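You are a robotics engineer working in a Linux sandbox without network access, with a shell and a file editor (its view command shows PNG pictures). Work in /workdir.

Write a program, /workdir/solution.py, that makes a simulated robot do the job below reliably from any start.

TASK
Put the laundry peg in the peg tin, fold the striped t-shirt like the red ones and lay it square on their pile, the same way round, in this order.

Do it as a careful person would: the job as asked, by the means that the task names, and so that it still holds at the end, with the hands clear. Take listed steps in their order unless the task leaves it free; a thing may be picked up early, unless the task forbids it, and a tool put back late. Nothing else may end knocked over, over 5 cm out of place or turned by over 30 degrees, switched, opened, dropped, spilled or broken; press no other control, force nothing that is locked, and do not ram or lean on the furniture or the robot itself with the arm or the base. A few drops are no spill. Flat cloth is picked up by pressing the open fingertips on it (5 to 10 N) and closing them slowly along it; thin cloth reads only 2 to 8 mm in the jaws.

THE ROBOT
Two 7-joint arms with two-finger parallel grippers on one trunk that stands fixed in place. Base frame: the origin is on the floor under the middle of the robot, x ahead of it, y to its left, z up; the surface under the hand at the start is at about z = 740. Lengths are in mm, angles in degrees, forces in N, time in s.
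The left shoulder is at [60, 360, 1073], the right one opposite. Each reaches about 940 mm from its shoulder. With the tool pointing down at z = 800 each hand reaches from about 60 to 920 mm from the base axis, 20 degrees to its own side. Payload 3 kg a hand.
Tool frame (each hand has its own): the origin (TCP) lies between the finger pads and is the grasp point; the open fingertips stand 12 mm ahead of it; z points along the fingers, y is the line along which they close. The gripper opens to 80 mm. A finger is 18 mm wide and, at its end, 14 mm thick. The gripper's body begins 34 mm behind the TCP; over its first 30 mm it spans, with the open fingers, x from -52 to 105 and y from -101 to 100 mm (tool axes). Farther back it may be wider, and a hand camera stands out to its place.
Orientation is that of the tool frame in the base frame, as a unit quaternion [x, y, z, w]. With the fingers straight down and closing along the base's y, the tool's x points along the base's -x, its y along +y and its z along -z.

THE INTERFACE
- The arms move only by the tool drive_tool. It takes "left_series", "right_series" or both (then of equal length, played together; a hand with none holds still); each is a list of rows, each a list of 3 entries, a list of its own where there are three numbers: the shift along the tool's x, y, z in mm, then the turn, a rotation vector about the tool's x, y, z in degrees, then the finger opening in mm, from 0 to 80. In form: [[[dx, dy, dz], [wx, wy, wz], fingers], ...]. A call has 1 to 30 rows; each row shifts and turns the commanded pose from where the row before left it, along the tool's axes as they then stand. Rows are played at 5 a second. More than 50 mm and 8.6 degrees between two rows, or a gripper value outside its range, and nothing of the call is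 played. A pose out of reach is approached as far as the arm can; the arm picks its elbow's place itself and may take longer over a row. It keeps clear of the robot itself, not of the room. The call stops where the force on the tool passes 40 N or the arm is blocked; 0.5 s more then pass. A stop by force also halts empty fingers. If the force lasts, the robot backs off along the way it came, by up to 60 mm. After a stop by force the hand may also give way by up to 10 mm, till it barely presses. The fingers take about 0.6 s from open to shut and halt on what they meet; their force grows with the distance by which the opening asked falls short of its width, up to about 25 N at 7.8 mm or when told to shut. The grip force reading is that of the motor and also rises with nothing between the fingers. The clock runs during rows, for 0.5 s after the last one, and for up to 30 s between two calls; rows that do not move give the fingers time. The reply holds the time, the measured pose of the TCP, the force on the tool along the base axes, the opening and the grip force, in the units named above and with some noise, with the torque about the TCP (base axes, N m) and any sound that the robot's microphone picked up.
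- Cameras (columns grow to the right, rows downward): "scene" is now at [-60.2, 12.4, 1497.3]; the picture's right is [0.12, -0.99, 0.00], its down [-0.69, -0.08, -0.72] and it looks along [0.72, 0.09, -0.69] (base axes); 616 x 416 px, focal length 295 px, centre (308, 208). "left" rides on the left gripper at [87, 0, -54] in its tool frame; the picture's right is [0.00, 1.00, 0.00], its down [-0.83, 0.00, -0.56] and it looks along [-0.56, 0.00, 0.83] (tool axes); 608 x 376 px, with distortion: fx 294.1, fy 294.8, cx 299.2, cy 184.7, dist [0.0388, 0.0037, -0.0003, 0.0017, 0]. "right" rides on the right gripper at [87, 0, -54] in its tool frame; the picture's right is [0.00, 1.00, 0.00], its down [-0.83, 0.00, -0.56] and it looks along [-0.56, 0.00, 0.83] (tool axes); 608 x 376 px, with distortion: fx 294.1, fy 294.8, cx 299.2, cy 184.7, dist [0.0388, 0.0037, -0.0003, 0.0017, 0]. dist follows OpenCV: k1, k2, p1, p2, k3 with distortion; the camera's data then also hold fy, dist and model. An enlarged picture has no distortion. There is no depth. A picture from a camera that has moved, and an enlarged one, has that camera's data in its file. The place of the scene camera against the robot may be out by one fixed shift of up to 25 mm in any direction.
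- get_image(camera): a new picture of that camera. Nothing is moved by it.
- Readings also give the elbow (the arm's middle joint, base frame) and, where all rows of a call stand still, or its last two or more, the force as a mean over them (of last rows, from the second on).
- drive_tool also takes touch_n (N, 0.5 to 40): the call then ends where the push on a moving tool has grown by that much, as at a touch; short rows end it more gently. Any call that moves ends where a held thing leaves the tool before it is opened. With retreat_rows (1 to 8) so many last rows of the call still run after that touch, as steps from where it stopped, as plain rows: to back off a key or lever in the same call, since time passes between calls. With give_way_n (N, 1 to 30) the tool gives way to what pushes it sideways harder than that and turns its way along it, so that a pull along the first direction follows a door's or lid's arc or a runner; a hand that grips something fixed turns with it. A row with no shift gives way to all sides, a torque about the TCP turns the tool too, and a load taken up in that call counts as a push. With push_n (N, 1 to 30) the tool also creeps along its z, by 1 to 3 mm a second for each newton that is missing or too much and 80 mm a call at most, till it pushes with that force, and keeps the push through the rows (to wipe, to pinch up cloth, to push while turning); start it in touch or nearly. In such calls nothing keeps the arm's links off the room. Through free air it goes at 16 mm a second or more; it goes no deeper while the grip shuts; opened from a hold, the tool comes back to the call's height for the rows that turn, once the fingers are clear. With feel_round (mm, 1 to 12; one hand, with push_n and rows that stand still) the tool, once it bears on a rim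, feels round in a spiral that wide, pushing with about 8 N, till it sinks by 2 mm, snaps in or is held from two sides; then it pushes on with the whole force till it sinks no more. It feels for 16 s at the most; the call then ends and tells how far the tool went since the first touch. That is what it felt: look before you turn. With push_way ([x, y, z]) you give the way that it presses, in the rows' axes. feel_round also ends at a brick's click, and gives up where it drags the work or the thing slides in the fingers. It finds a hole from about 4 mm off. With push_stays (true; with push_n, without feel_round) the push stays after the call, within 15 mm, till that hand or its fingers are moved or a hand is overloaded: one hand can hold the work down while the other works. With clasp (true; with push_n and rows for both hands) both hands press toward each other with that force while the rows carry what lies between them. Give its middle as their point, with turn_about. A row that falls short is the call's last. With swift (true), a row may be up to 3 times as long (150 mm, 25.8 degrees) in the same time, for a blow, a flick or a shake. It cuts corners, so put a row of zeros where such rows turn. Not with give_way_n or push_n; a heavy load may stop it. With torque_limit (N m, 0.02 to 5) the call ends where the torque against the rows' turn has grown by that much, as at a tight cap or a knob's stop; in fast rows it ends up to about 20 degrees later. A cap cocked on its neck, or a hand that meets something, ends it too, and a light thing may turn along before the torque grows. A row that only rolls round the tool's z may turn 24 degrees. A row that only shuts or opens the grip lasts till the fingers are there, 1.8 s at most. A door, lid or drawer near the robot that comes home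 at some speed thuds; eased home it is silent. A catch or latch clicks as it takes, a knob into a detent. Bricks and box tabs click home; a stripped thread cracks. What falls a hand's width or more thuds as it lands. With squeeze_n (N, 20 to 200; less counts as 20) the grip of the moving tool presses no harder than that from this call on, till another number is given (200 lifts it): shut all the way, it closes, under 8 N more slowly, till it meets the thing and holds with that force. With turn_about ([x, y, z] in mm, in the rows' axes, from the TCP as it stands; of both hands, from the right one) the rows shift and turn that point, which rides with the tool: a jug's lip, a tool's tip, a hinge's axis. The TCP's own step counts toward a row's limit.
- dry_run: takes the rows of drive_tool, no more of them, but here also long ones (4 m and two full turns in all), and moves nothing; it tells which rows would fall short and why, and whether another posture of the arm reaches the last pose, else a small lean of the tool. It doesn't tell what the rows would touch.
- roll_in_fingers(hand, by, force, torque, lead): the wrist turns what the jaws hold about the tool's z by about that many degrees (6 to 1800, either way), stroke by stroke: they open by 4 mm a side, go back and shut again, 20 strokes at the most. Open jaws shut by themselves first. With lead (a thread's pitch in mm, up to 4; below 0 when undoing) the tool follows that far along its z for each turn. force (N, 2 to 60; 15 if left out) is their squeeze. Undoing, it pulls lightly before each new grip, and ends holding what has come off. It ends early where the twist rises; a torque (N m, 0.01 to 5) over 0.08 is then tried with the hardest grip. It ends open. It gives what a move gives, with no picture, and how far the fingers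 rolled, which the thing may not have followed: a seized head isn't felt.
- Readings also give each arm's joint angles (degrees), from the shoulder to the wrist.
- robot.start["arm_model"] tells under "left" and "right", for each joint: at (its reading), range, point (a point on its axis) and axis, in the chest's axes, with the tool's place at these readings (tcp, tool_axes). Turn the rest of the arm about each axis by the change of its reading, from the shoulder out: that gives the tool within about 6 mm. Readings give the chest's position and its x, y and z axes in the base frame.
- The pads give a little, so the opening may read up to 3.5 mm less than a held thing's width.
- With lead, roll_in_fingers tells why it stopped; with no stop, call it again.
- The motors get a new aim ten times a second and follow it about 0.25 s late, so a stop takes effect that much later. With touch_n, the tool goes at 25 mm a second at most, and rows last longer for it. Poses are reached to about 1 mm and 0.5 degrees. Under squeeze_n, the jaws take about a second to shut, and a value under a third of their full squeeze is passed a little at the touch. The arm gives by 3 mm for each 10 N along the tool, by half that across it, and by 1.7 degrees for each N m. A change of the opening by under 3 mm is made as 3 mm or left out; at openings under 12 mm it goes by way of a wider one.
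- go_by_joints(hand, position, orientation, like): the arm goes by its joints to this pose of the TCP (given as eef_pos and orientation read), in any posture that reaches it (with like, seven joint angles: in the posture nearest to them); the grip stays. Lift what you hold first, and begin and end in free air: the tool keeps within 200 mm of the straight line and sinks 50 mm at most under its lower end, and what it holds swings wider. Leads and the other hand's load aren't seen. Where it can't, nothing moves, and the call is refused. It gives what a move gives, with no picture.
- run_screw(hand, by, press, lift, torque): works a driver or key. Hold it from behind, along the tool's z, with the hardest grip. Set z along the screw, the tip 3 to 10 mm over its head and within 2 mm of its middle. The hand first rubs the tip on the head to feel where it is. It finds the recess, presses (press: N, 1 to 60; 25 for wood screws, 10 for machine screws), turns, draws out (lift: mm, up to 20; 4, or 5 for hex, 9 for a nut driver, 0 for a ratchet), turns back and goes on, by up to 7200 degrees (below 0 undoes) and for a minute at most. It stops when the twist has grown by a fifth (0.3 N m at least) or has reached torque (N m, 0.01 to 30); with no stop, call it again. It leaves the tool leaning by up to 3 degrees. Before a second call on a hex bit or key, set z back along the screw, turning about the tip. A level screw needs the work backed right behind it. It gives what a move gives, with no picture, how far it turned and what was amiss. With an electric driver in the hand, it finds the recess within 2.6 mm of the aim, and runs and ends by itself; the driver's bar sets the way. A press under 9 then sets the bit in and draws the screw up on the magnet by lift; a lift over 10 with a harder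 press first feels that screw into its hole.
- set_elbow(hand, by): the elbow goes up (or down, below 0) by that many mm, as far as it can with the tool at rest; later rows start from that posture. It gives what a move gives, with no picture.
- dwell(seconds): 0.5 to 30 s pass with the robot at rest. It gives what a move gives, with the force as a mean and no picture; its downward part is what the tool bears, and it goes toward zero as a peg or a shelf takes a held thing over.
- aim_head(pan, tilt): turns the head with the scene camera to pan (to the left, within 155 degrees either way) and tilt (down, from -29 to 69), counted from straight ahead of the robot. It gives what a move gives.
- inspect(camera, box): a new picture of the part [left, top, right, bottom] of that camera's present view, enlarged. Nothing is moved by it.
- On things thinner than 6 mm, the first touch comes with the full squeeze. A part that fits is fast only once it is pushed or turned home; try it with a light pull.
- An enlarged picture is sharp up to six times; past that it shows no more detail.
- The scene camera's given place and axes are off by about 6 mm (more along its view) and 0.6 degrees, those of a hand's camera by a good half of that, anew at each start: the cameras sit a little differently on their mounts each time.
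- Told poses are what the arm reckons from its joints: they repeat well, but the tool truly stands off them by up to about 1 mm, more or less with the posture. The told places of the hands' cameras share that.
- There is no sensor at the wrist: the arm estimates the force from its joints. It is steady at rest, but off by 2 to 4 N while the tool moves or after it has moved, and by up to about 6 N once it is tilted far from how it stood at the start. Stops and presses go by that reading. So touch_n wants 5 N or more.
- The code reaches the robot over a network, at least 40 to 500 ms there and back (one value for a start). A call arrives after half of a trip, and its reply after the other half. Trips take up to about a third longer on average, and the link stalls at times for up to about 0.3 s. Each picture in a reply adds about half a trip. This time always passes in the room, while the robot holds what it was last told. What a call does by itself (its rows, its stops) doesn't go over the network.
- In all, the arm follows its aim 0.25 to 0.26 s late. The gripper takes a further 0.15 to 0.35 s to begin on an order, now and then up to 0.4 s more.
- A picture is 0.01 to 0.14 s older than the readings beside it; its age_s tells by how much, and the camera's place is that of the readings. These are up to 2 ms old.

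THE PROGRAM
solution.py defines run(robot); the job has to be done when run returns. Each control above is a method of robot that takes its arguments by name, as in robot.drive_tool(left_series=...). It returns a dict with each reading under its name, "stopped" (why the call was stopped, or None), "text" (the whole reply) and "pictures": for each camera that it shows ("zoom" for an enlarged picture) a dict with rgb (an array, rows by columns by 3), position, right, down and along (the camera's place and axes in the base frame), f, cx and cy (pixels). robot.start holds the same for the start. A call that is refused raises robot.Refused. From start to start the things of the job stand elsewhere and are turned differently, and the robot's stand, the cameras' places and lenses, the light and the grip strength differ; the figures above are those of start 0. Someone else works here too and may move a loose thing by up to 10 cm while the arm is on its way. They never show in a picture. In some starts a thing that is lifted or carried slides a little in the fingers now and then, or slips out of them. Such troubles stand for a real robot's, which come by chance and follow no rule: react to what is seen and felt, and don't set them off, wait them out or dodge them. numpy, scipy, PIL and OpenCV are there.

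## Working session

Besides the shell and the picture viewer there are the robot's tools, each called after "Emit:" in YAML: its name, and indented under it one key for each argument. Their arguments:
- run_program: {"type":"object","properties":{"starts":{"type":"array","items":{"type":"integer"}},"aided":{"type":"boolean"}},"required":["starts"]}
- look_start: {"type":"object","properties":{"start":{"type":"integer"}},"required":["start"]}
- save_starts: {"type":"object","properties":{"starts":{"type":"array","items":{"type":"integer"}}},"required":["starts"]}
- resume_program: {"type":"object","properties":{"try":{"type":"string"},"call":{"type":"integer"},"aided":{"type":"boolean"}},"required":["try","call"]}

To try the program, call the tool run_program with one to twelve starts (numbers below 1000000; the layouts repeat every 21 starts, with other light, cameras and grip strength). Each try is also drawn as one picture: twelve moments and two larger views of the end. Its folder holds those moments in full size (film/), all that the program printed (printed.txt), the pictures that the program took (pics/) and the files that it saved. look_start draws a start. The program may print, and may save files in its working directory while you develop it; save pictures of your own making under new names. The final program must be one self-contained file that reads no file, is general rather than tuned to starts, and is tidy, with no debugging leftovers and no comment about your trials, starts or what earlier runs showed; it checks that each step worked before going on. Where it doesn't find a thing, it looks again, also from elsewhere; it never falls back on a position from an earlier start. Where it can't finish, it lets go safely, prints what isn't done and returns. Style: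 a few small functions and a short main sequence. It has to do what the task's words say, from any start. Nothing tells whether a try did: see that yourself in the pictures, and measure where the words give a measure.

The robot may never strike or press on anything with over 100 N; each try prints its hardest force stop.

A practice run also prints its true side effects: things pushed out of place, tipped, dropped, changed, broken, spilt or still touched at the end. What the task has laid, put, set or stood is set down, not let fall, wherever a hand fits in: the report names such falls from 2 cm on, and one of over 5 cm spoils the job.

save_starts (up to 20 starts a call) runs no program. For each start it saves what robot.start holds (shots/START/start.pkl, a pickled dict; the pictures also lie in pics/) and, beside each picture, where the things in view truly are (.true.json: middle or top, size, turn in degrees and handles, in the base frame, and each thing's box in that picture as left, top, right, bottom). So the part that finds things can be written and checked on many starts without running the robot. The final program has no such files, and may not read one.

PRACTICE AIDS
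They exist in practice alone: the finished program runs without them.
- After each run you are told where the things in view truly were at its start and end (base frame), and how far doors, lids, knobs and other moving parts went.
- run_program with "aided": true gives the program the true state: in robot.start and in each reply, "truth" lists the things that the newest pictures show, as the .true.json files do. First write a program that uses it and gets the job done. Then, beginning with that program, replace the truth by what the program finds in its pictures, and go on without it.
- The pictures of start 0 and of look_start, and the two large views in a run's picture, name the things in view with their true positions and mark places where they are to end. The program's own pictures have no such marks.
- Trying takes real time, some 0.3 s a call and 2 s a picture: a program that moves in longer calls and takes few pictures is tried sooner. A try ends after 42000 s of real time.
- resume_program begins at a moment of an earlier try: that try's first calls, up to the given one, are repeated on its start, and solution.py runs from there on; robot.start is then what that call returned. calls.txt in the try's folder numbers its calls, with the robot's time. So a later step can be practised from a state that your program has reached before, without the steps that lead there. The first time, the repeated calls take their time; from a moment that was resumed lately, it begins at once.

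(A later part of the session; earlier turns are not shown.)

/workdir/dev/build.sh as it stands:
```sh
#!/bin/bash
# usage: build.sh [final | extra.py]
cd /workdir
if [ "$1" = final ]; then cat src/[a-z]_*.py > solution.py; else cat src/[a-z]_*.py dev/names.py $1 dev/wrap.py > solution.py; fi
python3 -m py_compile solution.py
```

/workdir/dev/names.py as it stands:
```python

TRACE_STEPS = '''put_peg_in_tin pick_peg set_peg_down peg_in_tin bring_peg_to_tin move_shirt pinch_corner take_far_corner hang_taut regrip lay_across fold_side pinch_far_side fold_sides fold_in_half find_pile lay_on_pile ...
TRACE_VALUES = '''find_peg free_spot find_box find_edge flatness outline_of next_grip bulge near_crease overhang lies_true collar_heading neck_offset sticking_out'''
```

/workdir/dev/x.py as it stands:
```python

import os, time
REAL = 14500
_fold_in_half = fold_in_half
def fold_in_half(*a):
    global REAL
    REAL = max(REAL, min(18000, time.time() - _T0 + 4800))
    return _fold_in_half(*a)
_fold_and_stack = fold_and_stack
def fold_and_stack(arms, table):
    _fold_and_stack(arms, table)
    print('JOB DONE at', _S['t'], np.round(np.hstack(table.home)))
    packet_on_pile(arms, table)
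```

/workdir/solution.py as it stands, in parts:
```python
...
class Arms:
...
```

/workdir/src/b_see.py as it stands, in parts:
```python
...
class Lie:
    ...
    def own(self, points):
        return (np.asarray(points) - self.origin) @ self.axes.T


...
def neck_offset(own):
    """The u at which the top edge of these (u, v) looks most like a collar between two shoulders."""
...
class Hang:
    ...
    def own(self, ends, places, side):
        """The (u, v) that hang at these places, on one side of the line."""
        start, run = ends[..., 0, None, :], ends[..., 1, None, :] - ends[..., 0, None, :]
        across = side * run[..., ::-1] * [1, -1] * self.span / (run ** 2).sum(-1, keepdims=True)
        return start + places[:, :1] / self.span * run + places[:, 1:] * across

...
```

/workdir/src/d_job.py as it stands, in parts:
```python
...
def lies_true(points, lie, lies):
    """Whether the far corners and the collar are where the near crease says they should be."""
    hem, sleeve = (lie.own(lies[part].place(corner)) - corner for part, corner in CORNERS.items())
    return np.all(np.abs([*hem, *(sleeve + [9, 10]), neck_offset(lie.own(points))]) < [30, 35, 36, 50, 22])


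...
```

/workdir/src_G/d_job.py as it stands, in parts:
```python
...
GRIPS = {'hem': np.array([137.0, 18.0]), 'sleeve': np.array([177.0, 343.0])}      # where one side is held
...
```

```bash
cd /workdir; sed -n 308,420p src/d_job.py; cat dev/wrap.py; cat dev/t_bias.py; cat dev/t_fin.py; nproc
```

```text
    rise(arms, [hand], 60)
    expected = np.array([x + 45 - place[1], table.middle + span * (0.5 - place[0] / hang.span)])
    if np.linalg.norm(expected - end[keeper].place[:2]) < 250:          # the keeper's wrist makes room
        arms.carry({keeper: leaning_out(keeper, end[keeper].place, upright(facing(keeper), 20, facing(keeper)))})
    view = look_at(arms, hand, (table.edge + 110, expected[1]), 340, TABLE + 5, facing(hand), half=(190, 260))
    spot = farthest_tip(view.points(view.shirt(view.x > table.edge)), -out[::-1], 34, expected)
    spot[0] = max(spot[0], table.edge + 22)
    try:
        pinch_at(arms, table, hand, spot, heading(arms.now(keeper).place[:2] - spot))
    except Slip:                        # from the same hold it would come to the same miss again
        rise(arms, [keeper], 60)
        raise


def hold_one_side(arms, table):
    """Take the shirt up and change grips till it hangs by one side. Returns how it hangs and the number of changes."""
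    changes = doubts = 0
    while not arms.late():
        held = arms.holding()
        try:
            if not held:
                pinch_corner(arms, table)
            elif len(held) == 1:
                take_far_corner(arms, table, held[0])
            else:
                hang = hang_taut(arms, table)
                if hangs_by_one_side(hang):
                    return hang, changes
                choice = next_grip(hang) if hang.misfit < MISFIT + 0.13 * doubts else None
                doubts = 0 if choice else doubts + 1
                if choice:
                    regrip(arms, table, hang, *choice)
                else:                   # no better place is in sight: give up the older grip
                    older = OTHER[arms.newest]
                    arms.move({older: raised(arms.now(older), 0, 40)}, rest=2)
        except Slip:
            free_empty_hands(arms)
        changes += 1
    raise Trouble('the shirt does not come to lie flat')


def free_empty_hands(arms):
    empty = [hand for hand in SIDE if not arms.holds(hand)]
    if empty:
        rise(arms, empty, 70)


# ---------------------------------------------------------------- folding

def in_turn(*aims):
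    return {hand: [both[hand] for both in aims] for hand in aims[0]}


def fold_over(arms, creases, reaches, heights, pose):
    """Carry the held edge over the crease and let go.

    For each hand: a point of the crease, the way on from it, and the height of the cloth on which the edge lands.
    pose gives the hands' aims for their places, in the air or once the edge is down.
    """
    def aims(ahead, up, beyond=0, lift=0, opening=None):
        places = {hand: np.append(creases[hand] + ahead * reach + (beyond - 0.8 * heights[hand] * (up == 0)) * unit(reach),
                                  TABLE + TIPS + heights[hand] + up * np.linalg.norm(reach) + lift)
                  for hand, reach in reaches.items()}
        return {hand: aim._replace(opening=opening) for hand, aim in pose(places, up == 0).items()}
    gap = 17 + max(map(arms.width, SIDE))
    arms.carry(in_turn(aims(-1, 0.03), aims(-0.6, 0.52), aims(0, 0.8), aims(0.55, 0.55), aims(1, 0, 0, 4)), step=35)
    arms.move(in_turn(*[aims(1, 0, 0, 0, gap)] * 3, aims(1, 0, 26), aims(1, 0, 34, 100)), step=35)


def fold_side(arms, lie, grips, side):
    """Fold the near (-1) or far (1) side, held at these (u, v), onto the shirt. The far sleeve lands on the near one."""
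    inward, turn = -side * lie.axes[0], lie.angle - 90
    creases = {'left': CREASE, 'right': CREASE - 10 * (side > 0)}          # the hem end spreads when it is carried

    def pose(places, down):
        return {hand: Aim(place, upright(facing(hand) + turn, -14, heading(inward))) if down
                else in_air(hand, place, facing(hand) + turn, most=20) for hand, place in places.items()}
    fold_over(arms, {hand: lie.place([side * creases[hand], v]) for hand, (_, v) in grips.items()},
              {hand: (u - creases[hand]) * inward for hand, (u, _) in grips.items()},
              {'left': 27 if side > 0 else 14, 'right': 14}, pose)


JAW = 40.0                         # the opening for taking an edge


def lay_across(arms, table, u):
    """Lay the shirt down toward the robot and fold the side that is held, at these u, back over it."""
    run = np.sqrt((span_of(arms) - 14) ** 2 - (u['left'] - u['right']) ** 2)
    grips = {'left': (u['left'], GRIPS['hem'][1] + run), 'right': (u['right'], GRIPS['hem'][1])}
    y = table.free_middle(-44) - LENGTH / 2
    far = min(farthest_x(hand, y + v, 895) for hand, (_, v) in grips.items())
    in_reach = farthest_x('left', y + GRIPS['sleeve'][1], 832) - GRIPS['sleeve'][0] - JAW / 2
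    x = min(np.clip(in_reach, table.edge + CREASE - 4, table.edge + CREASE + 20), 652, far - 240)
    lie, paths = Lie((x, y), 90), {}
    for hand, (u, v) in grips.items():
        end = np.append(lie.place([6 - u, v]), TABLE + TIPS + 20)
        top = np.array([min(far, x + 285), end[1], TABLE + TIPS + 262 + u])
        paths[hand] = [in_air(hand, place, facing(hand)) for place in (top, top, top, (top + end) / 2, end)]
    arms.carry(paths)
    fold_side(arms, lie, grips, -1)
    return lie


def pinch_far_side(arms, table, points, lies):
    """Take the far edge by the sleeve and by the hem. Returns the u at which each hand has it."""
    aims, inward = {}, {}
    for hand, part in PARTS.items():
        lie = lies[part]
        u, v = GRIPS[part] + [JAW / 2, 0]
        if part == 'sleeve':
            own = lie.own(points)
            v = min(v + 4, own[np.abs(own[:, 0] - u) < 5, 1].max(initial=v) - 15)
        x, y = lie.place([u, v])


# ================= development logging =================
import os, time, pickle, functools, traceback
_LOG = open('log.txt', 'w'); _T0 = time.time(); _S = {'n': 0, 'calls': 0, 't': 0.0, 'truth': None, 'depth': 0}
START = int(os.getcwd().split('start')[-1].split('_')[0]) if 'start' in os.getcwd() else 0
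class TimeUp(BaseException): pass
def _f(x):
    if isinstance(x, (Arms, Table, View)): return '.'
    if isinstance(x, Hang): return f'Hang(span {x.span:.0f} mis {x.misfit:.2f} {x.ends.round().astype(int).tolist()} depth {x.depth:.0f} front {x.front})'
    if isinstance(x, Lie): return f'Lie({_f(x.origin)},{x.angle:.1f})'
    if isinstance(x, Aim): return f'Aim({_f(x.place)})'
    if isinstance(x, np.ndarray): return str(np.round(x.astype(float), 1).tolist()) if x.size < 9 else '[..]'
    if isinstance(x, (float, np.floating)): return f'{x:.2f}'
    if isinstance(x, (tuple, list)): return '(' + ','.join(map(_f, x)) + ')'
    if isinstance(x, dict): return '{' + ','.join(f'{str(k)[0]}:{_f(v)}' for k, v in x.items()) + '}'
    return str(x)
def log(*a): print('  ' * _S['depth'] + ' '.join(map(_f, a)), file=_LOG, flush=True)
_call = Arms.call
def _logged_call(self, control, **kw):
    if _S['t'] > globals().get('LIMIT', 1e9) or time.time() - _T0 > globals().get('REAL', 1e9): raise TimeUp()
    r = _call(self, control, **kw); _S['calls'] += 1; _S['t'] = r.get('time_s', _S['t'])
    if control in ('get_image', 'inspect'):
        _S['truth'] = r.get('truth'); _S['pic'] = next(iter(r['pictures'].values()))
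        for t in r.get('truth') or []:
            if t['name'].startswith('striped'): log('  truth', t['centre'], t.get('own_corners'), 'neck', t.get('neck'), 'open', t.get('lies_open'), 'top', t.get('top_z'), {k + ' ': v for k, v in t.items() if k not in ('name', 'centre', 'own_corners', 'neck', 'lies_open', 'top_z', 'box')})
    else:
        hs = [h for h in SIDE if h + '_series' in kw]
        log(f"#{_S['calls']} t{r['time_s']} r{time.time() - _T0:.0f}", *[k for k in kw if 'series' not in k], *[f"{h[0].upper()}{np.round(r[h + '_eef_pos']).astype(int).tolist()} F{np.round(r[h + '_contact_force']).astype(int).tolist()} w{r[h + '_width']} g{r[h + '_grasp_force']:.0f} q{np.round(r[h + '_joint angles']).astype(int).tolist()}".replace(', ', ',') for h in hs], r['stopped'] or '')
    return r
Arms.call = _logged_call
_move = Arms.move
def _checked_move(self, paths, *a, **k):
    r = _move(self, paths, *a, **k)
    for h, p in paths.items():
        p = p if isinstance(p, Aim) else p[-1]; n = self.now(h)
        d, t = np.linalg.norm(p.place - n.place), np.degrees((p.turn.inv() * n.turn).magnitude())
        if not r and 'push_n' not in k and (d > 8 or t > 5): log('SHORT', h, round(d), round(t), p.place, self.readings.get('text', '').partition('as far as the arm can:')[2].split('\n')[0][:160])
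    return r
Arms.move = _checked_move
_vinit = View.__init__
def _logged_view(self, picture, *a, **k):
    _S['n'] += 1; self.n = _S['n']; name = f"v{_S['n']:02d}_{_S.get('where', '')}"; self.name = name
    pickle.dump((picture, a, k, _S['truth']), open(name + '.pkl', 'wb')); log('  view', name)
    _vinit(self, picture, *a, **k)
    cv2.imwrite(name + '.png', self.rgb[::-1, ::-1, ::-1])
View.__init__ = _logged_view
def _traced(name, where=True):
    fn = globals()[name]
    @functools.wraps(fn)
    def g(*a, **k):
        old = _S.get('where', '')
        if where: log('>', name, *a); _S['where'] = name; _S['depth'] += 1
        try: r = fn(*a, **k)
        except Trouble as e: log('! ', name, e); raise
        finally:
            if where: _S['depth'] -= 1; _S['where'] = old
        if r is not None: log('<', name, r)
        return r
    globals()[name] = g
for _n in TRACE_STEPS.split():
    if _n in globals(): _traced(_n)
for _n in TRACE_VALUES.split():
    if _n in globals(): _traced(_n, False)
_run = run
def run(robot):
    try: (globals().get('dev_run') or _run)(robot)
    except TimeUp: log('TIME UP'); print('TIME UP')
    except Exception: log(traceback.format_exc()); print(traceback.format_exc()[-600:])
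    print('sim time', _S['t'])
import sys,glob,json; sys.path.insert(0,'/workdir/dev')
from t_fin import *
rows=[]
for d in sorted(glob.glob('runs/04[056]_*')):
    F=sorted(glob.glob(d+'/pics/*.png'))
    for i,f in enumerate(F[:-1]):
        if i<10 or 'zoom' in f or 'zoom' not in F[i-1]: continue
        p=load(f)
        if abs(p['position'][2]-1270)>8 or 'zoom' in F[i+1]: continue      # the lay-down that was accepted
        try:
            c=centre_of(p,745); view=View(p,c-[318,400],c+[318,400],TABLE+5); pts=view.points(view.shirt())
        except Trouble: continue
        y0,y1=np.percentile(pts[:,1],[.5,99.5])
        if y1-y0<380: continue
        guess=Lie((np.percentile(pts[:,0],2)+90,y0),90); lies={k:corner_lie(pts,guess,k) for k in CORNERS}
        lie,cr=near_crease(pts,guess)
        hem,sl=(lie.own(lies[k].place(c))-c for k,c in CORNERS.items()); n=neck_offset(lie.own(pts))
        if lies_true(pts,lie,lies): rows.append([hem[0],sl[0],n]); print(d[-3:],f[-14:-4],np.round([hem[0],sl[0],n]))
print(len(rows),np.mean(rows,0).round(1),np.std(rows,0).round(1))
import sys,glob,json; sys.path.insert(0,'/workdir/dev')
from t_end import *
def load(f):
    p={k:(np.array(v) if isinstance(v,list) else v) for k,v in json.load(open(f[:-4]+'.json')).items()}
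    p['rgb']=cv2.imread(f)[...,::-1].copy(); return p
def centre_of(p,level):
    ray=p['along']-0.19*p['down']
    return (p['position']+ray*(level-p['position'][2])/ray[2])[:2]
def flat(p,c,R=190,level=790,res=0.7):
    x,y=np.meshgrid(np.arange(c[0]+R,c[0]-R,-res),np.arange(c[1]+R,c[1]-R,-res),indexing='ij')
    col,row=project(p,np.dstack([x,y,np.full(x.shape,level)]))
    return cv2.remap(p['rgb'],col.astype(np.float32),row.astype(np.float32),cv2.INTER_CUBIC)[...,::-1].copy()
if __name__=='__main__':
    ims,labs=[],[]
    for d in sorted(glob.glob(sys.argv[1])):
        f=sorted(glob.glob(d+'/pics/*right.png'))[-1]; p=load(f)
        ims.append(flat(p,centre_of(p,790))); labs.append(d[-3:]+' '+f.split('/')[-1][:3])
    mont(ims,'/workdir/pics/end.png',4,480,480,labs)
2
```

```bash
cd /workdir; python3 dev/t_neck.py; python3 dev/t_bias.py; ls runs | tail -20
```

```text
234 [-32, -8, -16, -10]
235 [-4, -4, -12, 0]
238 [4, 0, -4, 4]
239 [20, 8, 8, 30]
241 [-8, -8, -8, -4]
242 [16, 20, -4, 16]
246 [8, -4, 0, 10]
248 [4, 0, 0, 2]
250 [-4, -16, -8, 2]
251 [-12, -20, 0, 4]
263 [8, 4, -4, 8]
264 [4, -20, -8, -2]
265 [-16, -20, -8, -6]
266 [12, 12, 0, 10]
267 [16, -8, 4, 0]
268 [8, 0, 4, 14]
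257 [20, 20, 16, 34]
258 [12, -8, 8, 22]
260 [16, 16, 4, 10]
269 [36, 0, -8, 36]
273 [4, 4, 8, 26]
234 /158_right [-12.   1.  -4.]
234 /273_right [-15.  -0.  12.]
235 /146_right [ 3. -7.  8.]
238 /131_right [-23.  -7.   8.]
239 /383_right [-16. -33.  -4.]
241 /149_right [ 6. -2. 12.]
242 /297_right [ -8. -11.   0.]
243 /137_right [ 0. -9. -4.]
243 /509_right [-29.   1.   4.]
246 /145_right [-11.  -7.   8.]
246 /287_right [-17. -10.   4.]
247 /198_right [ 2. -4. -4.]
247 /393_right [-10. -21.   8.]
248 /194_right [-14.  -6.   8.]
248 /354_right [-10. -11.  -4.]
250 /129_right [-2. -9.  0.]
251 /108_right [-9. -7.  4.]
263 /139_right [10.  7. 12.]
264 /112_right [-10.   1.  12.]
265 /152_right [10. -4.  0.]
266 /132_right [-18.  -8.   4.]
267 /190_right [-7. -2. -4.]
268 /112_right [-1. -8. -4.]
257 /175_right [-19. -33. -20.]
258 /123_right [-7. -9. -4.]
260 /114_right [  9. -17. -12.]
269 /149_right [  3. -21. -20.]
273 /120_right [-27.   8.  20.]
273 /194_right [-17. -16.   4.]
273 /331_right [  6. -19.   4.]
30 [-7.7 -8.8  1.6] [10.7  9.6  8.9]
040_start247
040_start248
040_start250
040_start251
041_start250
042_start250
043_start242
044_start247
045_start263
045_start264
045_start265
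045_start266
045_start267
045_start268
046_start257
046_start258
046_start260
046_start269
046_start271
046_start273
```

View /workdir/pics/m.png

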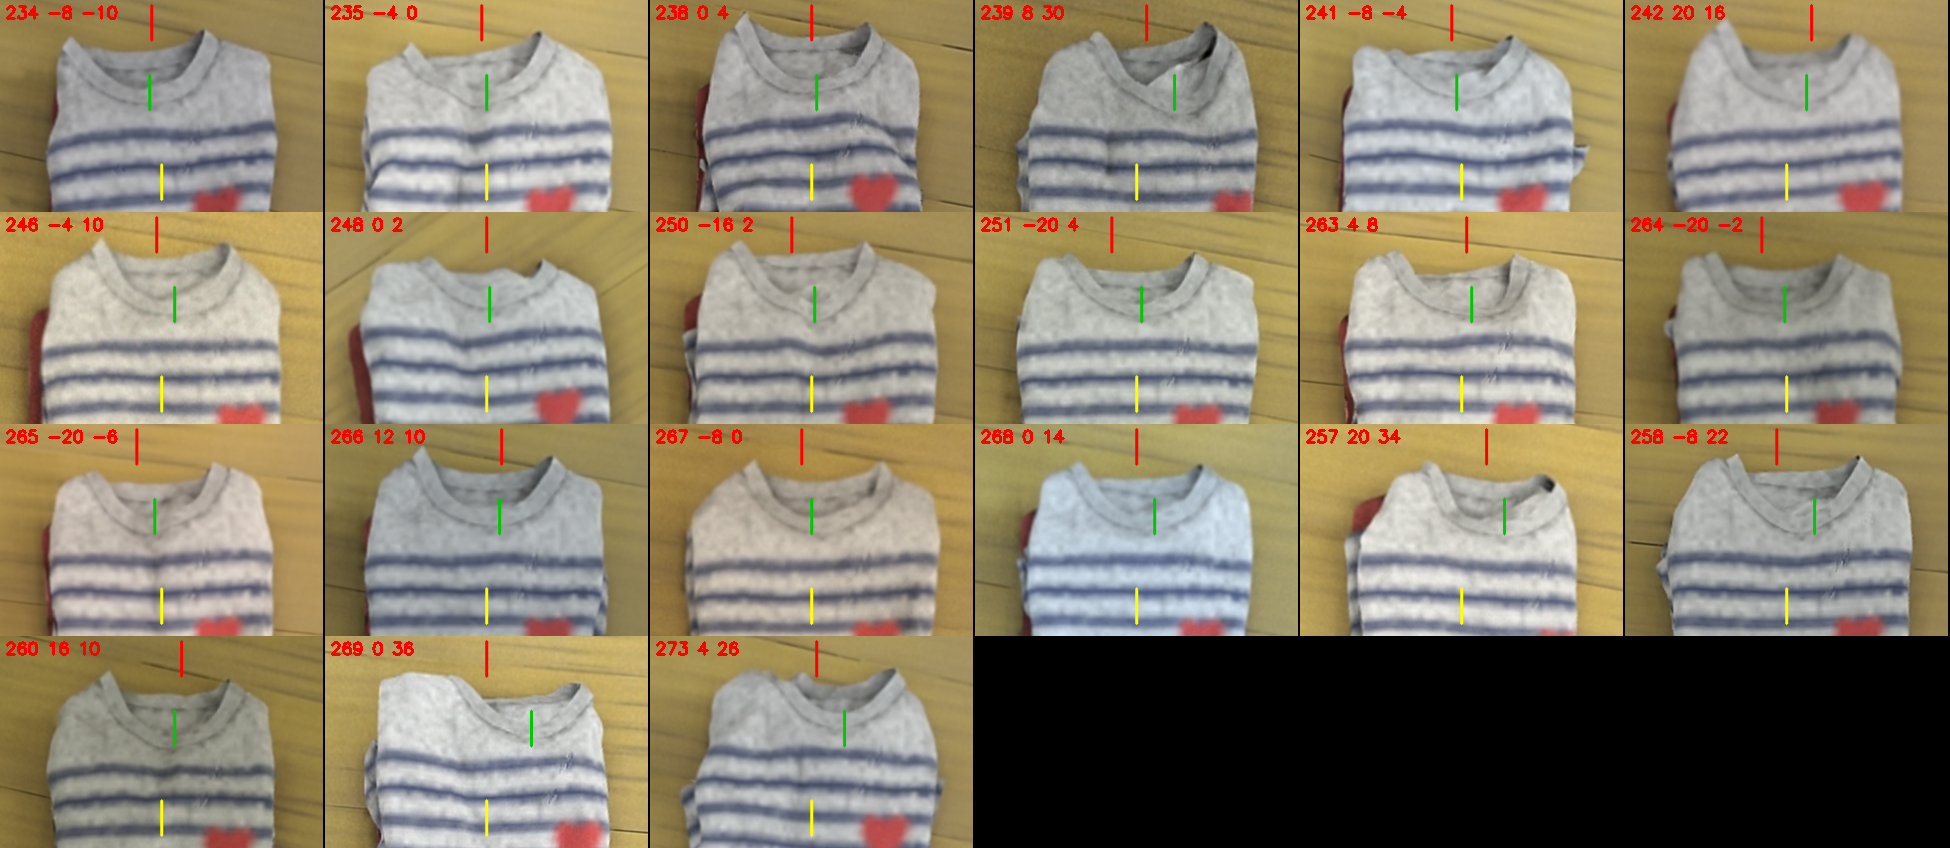

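```bash
cd /workdir; python3 - <<'E'
p='src/d_job.py'; s=open(p).read()
a="""    grips = {'left': (u['left'], GRIPS['hem'][1] + run), 'right': (u['right'], GRIPS['hem'][1])}
"""
b="""    grips = {'left': (u['left'] - BITE, GRIPS['hem'][1] + run), 'right': (u['right'] - BITE, GRIPS['hem'][1])}
"""
assert s.count(a)==1; s=s.replace(a,b)
a="""JAW = 40.0                         # the opening for taking an edge
"""
b="""JAW = 40.0                         # the opening for taking an edge
BITE = 5.0                         # the cloth that a pinch draws in from beside it
"""
assert s.count(a)==1; s=s.replace(a,b)
a="""    return np.all(np.abs([*hem, *(sleeve + [9, 10]), neck_offset(lie.own(points))]) < [30, 35, 36, 50, 22])
"""
b="""    return np.all(np.abs([*hem, *(sleeve + [0, 10]), neck_offset(lie.own(points)) - 7]) < [30, 35, 27, 50, 18])
"""
assert s.count(a)==1; s=s.replace(a,b)
open(p,'w').write(s)
E
diff <(cat src_046/[a-z]_*.py) <(cat src/[a-z]_*.py)
dev/build.sh dev/x.py; for n in 2000 2005; do timeout 100 python3 dev/fake.py $n 2>&1 | tail -3; done
for d in runs/04[56]_*; do echo $d $(tail -1 $d/calls.txt | cut -c1-60); done
```

```text
110,111c110
<         wood = self.seen & (blue < -0.3) & (red < 0.33)
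<         if wood.sum() < 200:
---
>         if self.seen.sum() < 1000:
112a112,113
>         wood = self.seen & (blue < np.percentile(blue[self.seen], 5) + 0.25)      # the yellowest, under any colour cast
>         wood &= red < np.median(red[wood]) + 0.19
1023a1025
> BITE = 5.0                         # the cloth that a pinch draws in from beside it
1029c1031
<     grips = {'left': (u['left'], GRIPS['hem'][1] + run), 'right': (u['right'], GRIPS['hem'][1])}
---
>     grips = {'left': (u['left'] - BITE, GRIPS['hem'][1] + run), 'right': (u['right'] - BITE, GRIPS['hem'][1])}
1070c1072
<     return np.all(np.abs([*hem, *(sleeve + [9, 10]), neck_offset(lie.own(points))]) < [30, 35, 36, 50, 22])
---
>     return np.all(np.abs([*hem, *(sleeve + [0, 10]), neck_offset(lie.own(points)) - 7]) < [30, 35, 27, 50, 18])
JOB DONE at 284.9 [ 782. -529.  229.  189.   33.]
sim time 288.3
{'fold_side': (684, 758), 'pinch_far_side': (700, 756), 'fold_in_half': (702, 758), 'push_pile': (559, 760)}
JOB DONE at 279.8 [ 782. -431.  229.  189.  -28.]
sim time 283.4
{'fold_in_half': (701, 758), 'push_pile': (557, 760)}
runs/045_start263 171 345.4 s drive_tool
runs/045_start264 148 327.3 s drive_tool
runs/045_start265 183 370.3 s drive_tool
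runs/045_start266 157 323.6 s drive_tool
runs/045_start267 211 445.8 s drive_tool
runs/045_start268 140 329.7 s drive_tool
runs/046_start257 196 459.1 s drive_tool
runs/046_start258 157 328.8 s drive_tool
runs/046_start260 142 321.6 s drive_tool
runs/046_start269 182 405.9 s drive_tool
runs/046_start271 32 39.0 s go_by_joints
runs/046_start273 342 733.2 s drive_tool
```

```bash
cd /workdir; mkdir -p src_047; cp src/*.py src_047/; dev/build.sh final; cp solution.py final_047.py
cat > dev/guard.py <<'E'


# practice only: end a try that would outlast the real time that is left
import time
_began, _call, _run = time.time(), Arms.call, run


def _guarded(self, control, **arguments):
    if time.time() - _began > GUARD:
        raise TimeoutError
    return _call(self, control, **arguments)


def run(robot):
    Arms.call = _guarded
    try:
        _run(robot)
    except TimeoutError:
        print('CUT OFF by the practice clock')
E
cat final_047.py dev/guard.py > solution.py; echo "GUARD = 7200" >> solution.py; python3 -m py_compile solution.py
```

```text
(no output)
```

Emit:
run_program:
  starts: [271,274,275,276]

```text
start 271: the program ran to its end; ended at 328 s after 158 calls; force stops 0; side effects: none; picture: runs/048_start271/film.png
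truly, at the start (base frame, mm): laundry peg middle [657.0, -74.0, 748.0], turned 5.0 degrees; tin top [740.0, 400.0, 744.0], turned 0.0 degrees; striped t-shirt middle [781.0, 112.0, 762.0], its own corners (two of the hem, then the upper outer ends) [[728.0, 96.0, 743.0], [786.0, 117.0, 742.0], [804.0, 45.0, 741.0], [755.0, 232.0, 742.0]], the middle of its top edge [832.0, 139.0, 742.0], 22% lying open; folded red t-shirt middle [712.0, -268.0, 771.0], turned -89.0 degrees; folded red t-shirt middle [711.0, -265.0, 750.0], turned -92.0 degrees; peg tin middle [740.0, 400.0, 757.0], turned 0.0 degrees
truly, at the end (base frame, mm): laundry peg middle [735.0, 401.0, 752.0], turned 0.0 degrees; tin top [740.0, 400.0, 744.0], turned 0.0 degrees; striped t-shirt middle [705.0, -262.0, 798.0], its own corners (two of the hem, then the upper outer ends) [[773.0, -208.0, 783.0], [767.0, -309.0, 787.0], [765.0, -255.0, 801.0], [750.0, -202.0, 797.0]], the middle of its top edge [819.0, -250.0, 783.0], 27% lying open

start 274: the program ran to its end; ended at 371 s after 177 calls; force stops 0; side effects: none; picture: runs/048_start274/film.png
truly, at the start (base frame, mm): laundry peg middle [690.0, -282.0, 748.0], turned -3.0 degrees; tin top [740.0, 250.0, 744.0], turned 0.0 degrees; striped t-shirt middle [721.0, -49.0, 762.0], its own corners (two of the hem, then the upper outer ends) [[670.0, -72.0, 743.0], [725.0, -44.0, 742.0], [752.0, -112.0, 741.0], [679.0, 67.0, 742.0]], the middle of its top edge [767.0, -15.0, 742.0], 22% lying open; peg tin middle [740.0, 250.0, 757.0], turned 0.0 degrees
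truly, at the end (base frame, mm): laundry peg middle [733.0, 249.0, 752.0], turned 0.0 degrees; tin top [740.0, 250.0, 744.0], turned 0.0 degrees; striped t-shirt middle [843.0, -436.0, 797.0], its own corners (two of the hem, then the upper outer ends) [[903.0, -336.0, 802.0], [910.0, -478.0, 790.0], [908.0, -436.0, 804.0], [875.0, -372.0, 795.0]], the middle of its top edge [960.0, -419.0, 772.0], 29% lying open

start 275: the program ran to its end; ended at 316 s after 144 calls; force stops 0; side effects: none; picture: runs/048_start275/film.png
truly, at the start (base frame, mm): laundry peg middle [671.0, -229.0, 748.0], turned -78.0 degrees; tin top [740.0, 250.0, 744.0], turned 0.0 degrees; striped t-shirt middle [708.0, -58.0, 762.0], its own corners (two of the hem, then the upper outer ends) [[653.0, -63.0, 743.0], [714.0, -53.0, 742.0], [720.0, -127.0, 741.0], [704.0, 65.0, 742.0]], the middle of its top edge [763.0, -39.0, 742.0], 22% lying open; peg tin middle [740.0, 250.0, 757.0], turned 0.0 degrees; folded red t-shirt middle [773.0, -421.0, 771.0], turned -74.0 degrees; folded red t-shirt middle [771.0, -413.0, 750.0], turned -77.0 degrees
truly, at the end (base frame, mm): laundry peg middle [736.0, 247.0, 752.0], turned 0.0 degrees; tin top [740.0, 250.0, 744.0], turned 0.0 degrees; striped t-shirt middle [779.0, -428.0, 797.0], its own corners (two of the hem, then the upper outer ends) [[824.0, -330.0, 784.0], [861.0, -466.0, 789.0], [788.0, -417.0, 789.0], [830.0, -347.0, 801.0]], the middle of its top edge [899.0, -405.0, 765.0], 29% lying open

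start 276: the program ran to its end; ended at 304 s after 146 calls; force stops 0; side effects: none; picture: runs/048_start276/film.png
truly, at the start (base frame, mm): laundry peg middle [604.0, -82.0, 748.0], turned 130.0 degrees; tin top [740.0, 350.0, 744.0], turned 0.0 degrees; striped t-shirt middle [737.0, 79.0, 762.0], its own corners (two of the hem, then the upper outer ends) [[695.0, 44.0, 743.0], [740.0, 86.0, 742.0], [785.0, 28.0, 741.0], [665.0, 179.0, 742.0]], the middle of its top edge [773.0, 125.0, 742.0], 22% lying open; peg tin middle [740.0, 350.0, 757.0], turned 0.0 degrees
truly, at the end (base frame, mm): laundry peg middle [736.0, 348.0, 752.0], turned -180.0 degrees; tin top [740.0, 350.0, 744.0], turned 0.0 degrees; striped t-shirt middle [875.0, -387.0, 795.0], its own corners (two of the hem, then the upper outer ends) [[979.0, -382.0, 784.0], [903.0, -489.0, 788.0], [904.0, -395.0, 809.0], [963.0, -366.0, 791.0]], the middle of its top edge [982.0, -434.0, 779.0], 29% lying open
```

```bash
cd /workdir; cp final_047.py solution.py; cat runs/048_*/printed.txt; python3 dev/t_place.py 'runs/048_*'; cp pics/m.png pics/place48.png; python3 dev/t_fin.py 'runs/048_*'; sed 's/04\[056\]_/048_/; s/,.271.)/)/' dev/t_neck.py > dev/t_neck2.py; python3 dev/t_neck2.py
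```

```text
271 171 centre [-9.  2.] size 222 193 turn -1 over 14 bulge 10 L 98.0 109.0 R 84.0 91.0 v -110.0 120.0
271 177 centre [-1.  2.] size 222 187 turn -1 over 8 bulge 6 L 92.0 98.0 R 88.0 95.0 v -110.0 119.0
274 189 centre [-3. 13.] size 228 211 turn -3 over 20 bulge 14 L 99.0 111.0 R 100.0 107.0 v -103.0 134.0
274 195 centre [11. 10.] size 228 201 turn -5 over 27 bulge 4 L 86.0 92.0 R 110.0 119.0 v -108.0 131.0
274 200 centre [ 9. 11.] size 228 195 turn -2 over 15 bulge 4 L 86.0 92.0 R 105.0 109.0 v -107.0 130.0
275 158 centre [-3.  6.] size 224 203 turn -2 over 12 bulge 11 L 96.0 108.0 R 96.0 102.0 v -109.0 123.0
275 164 centre [5. 6.] size 227 190 turn 0 over 7 bulge 7 L 88.0 93.0 R 96.0 103.0 v -110.0 123.0
276 152 centre [-10.   5.] size 217 201 turn -6 over 26 bulge 10 L 100.0 113.0 R 89.0 97.0 v -102.0 126.0
276 157 centre [-4.  5.] size 218 194 turn -6 over 22 bulge 7 L 97.0 100.0 R 91.0 100.0 v -104.0 127.0
276 163 centre [-4.  9.] size 219 187 turn -1 over 16 bulge 6 L 97.0 101.0 R 89.0 92.0 v -103.0 126.0
271 [12, -12, 0, 8]
274 [28, -4, 12, 22]
275 [20, -12, 16, 24]
276 [0, -20, -8, 14]
```

View /workdir/pics/end.png

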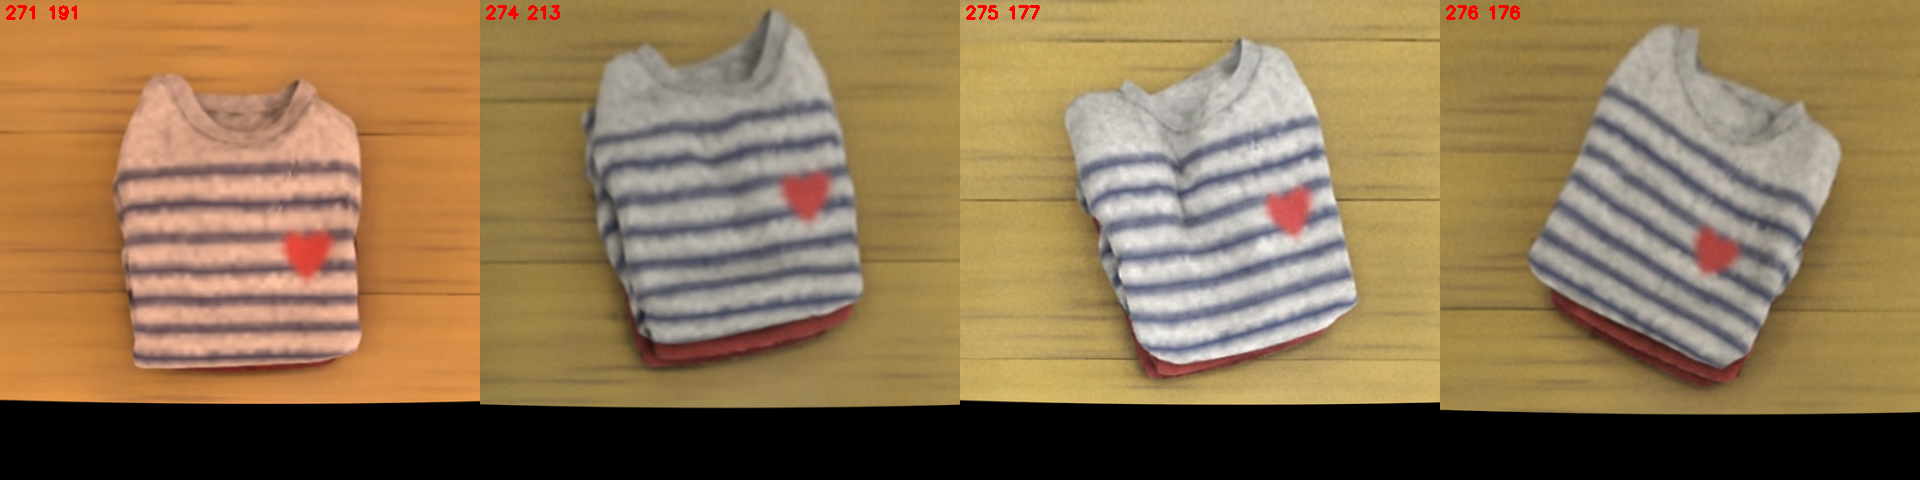

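```bash
cd /workdir; cmp solution.py <(cat src_047/[a-z]_*.py) && echo "same as tested code, without the timer"; python3 -c "import ast;ast.parse(open('solution.py').read());print('parses')"; grep -nE "GUARD|open\(|imwrite|pickle|truth|import time" solution.py; tail -11 solution.py
```

```text
same as tested code, without the timer
parses


def run(robot):
    arms = Arms(robot)
    try:
        table = Table(arms)
        put_peg_in_tin(arms, table)
        fold_and_stack(arms, table)
    except Trouble as trouble:
        print('Not done:', trouble)
    park(arms)
```

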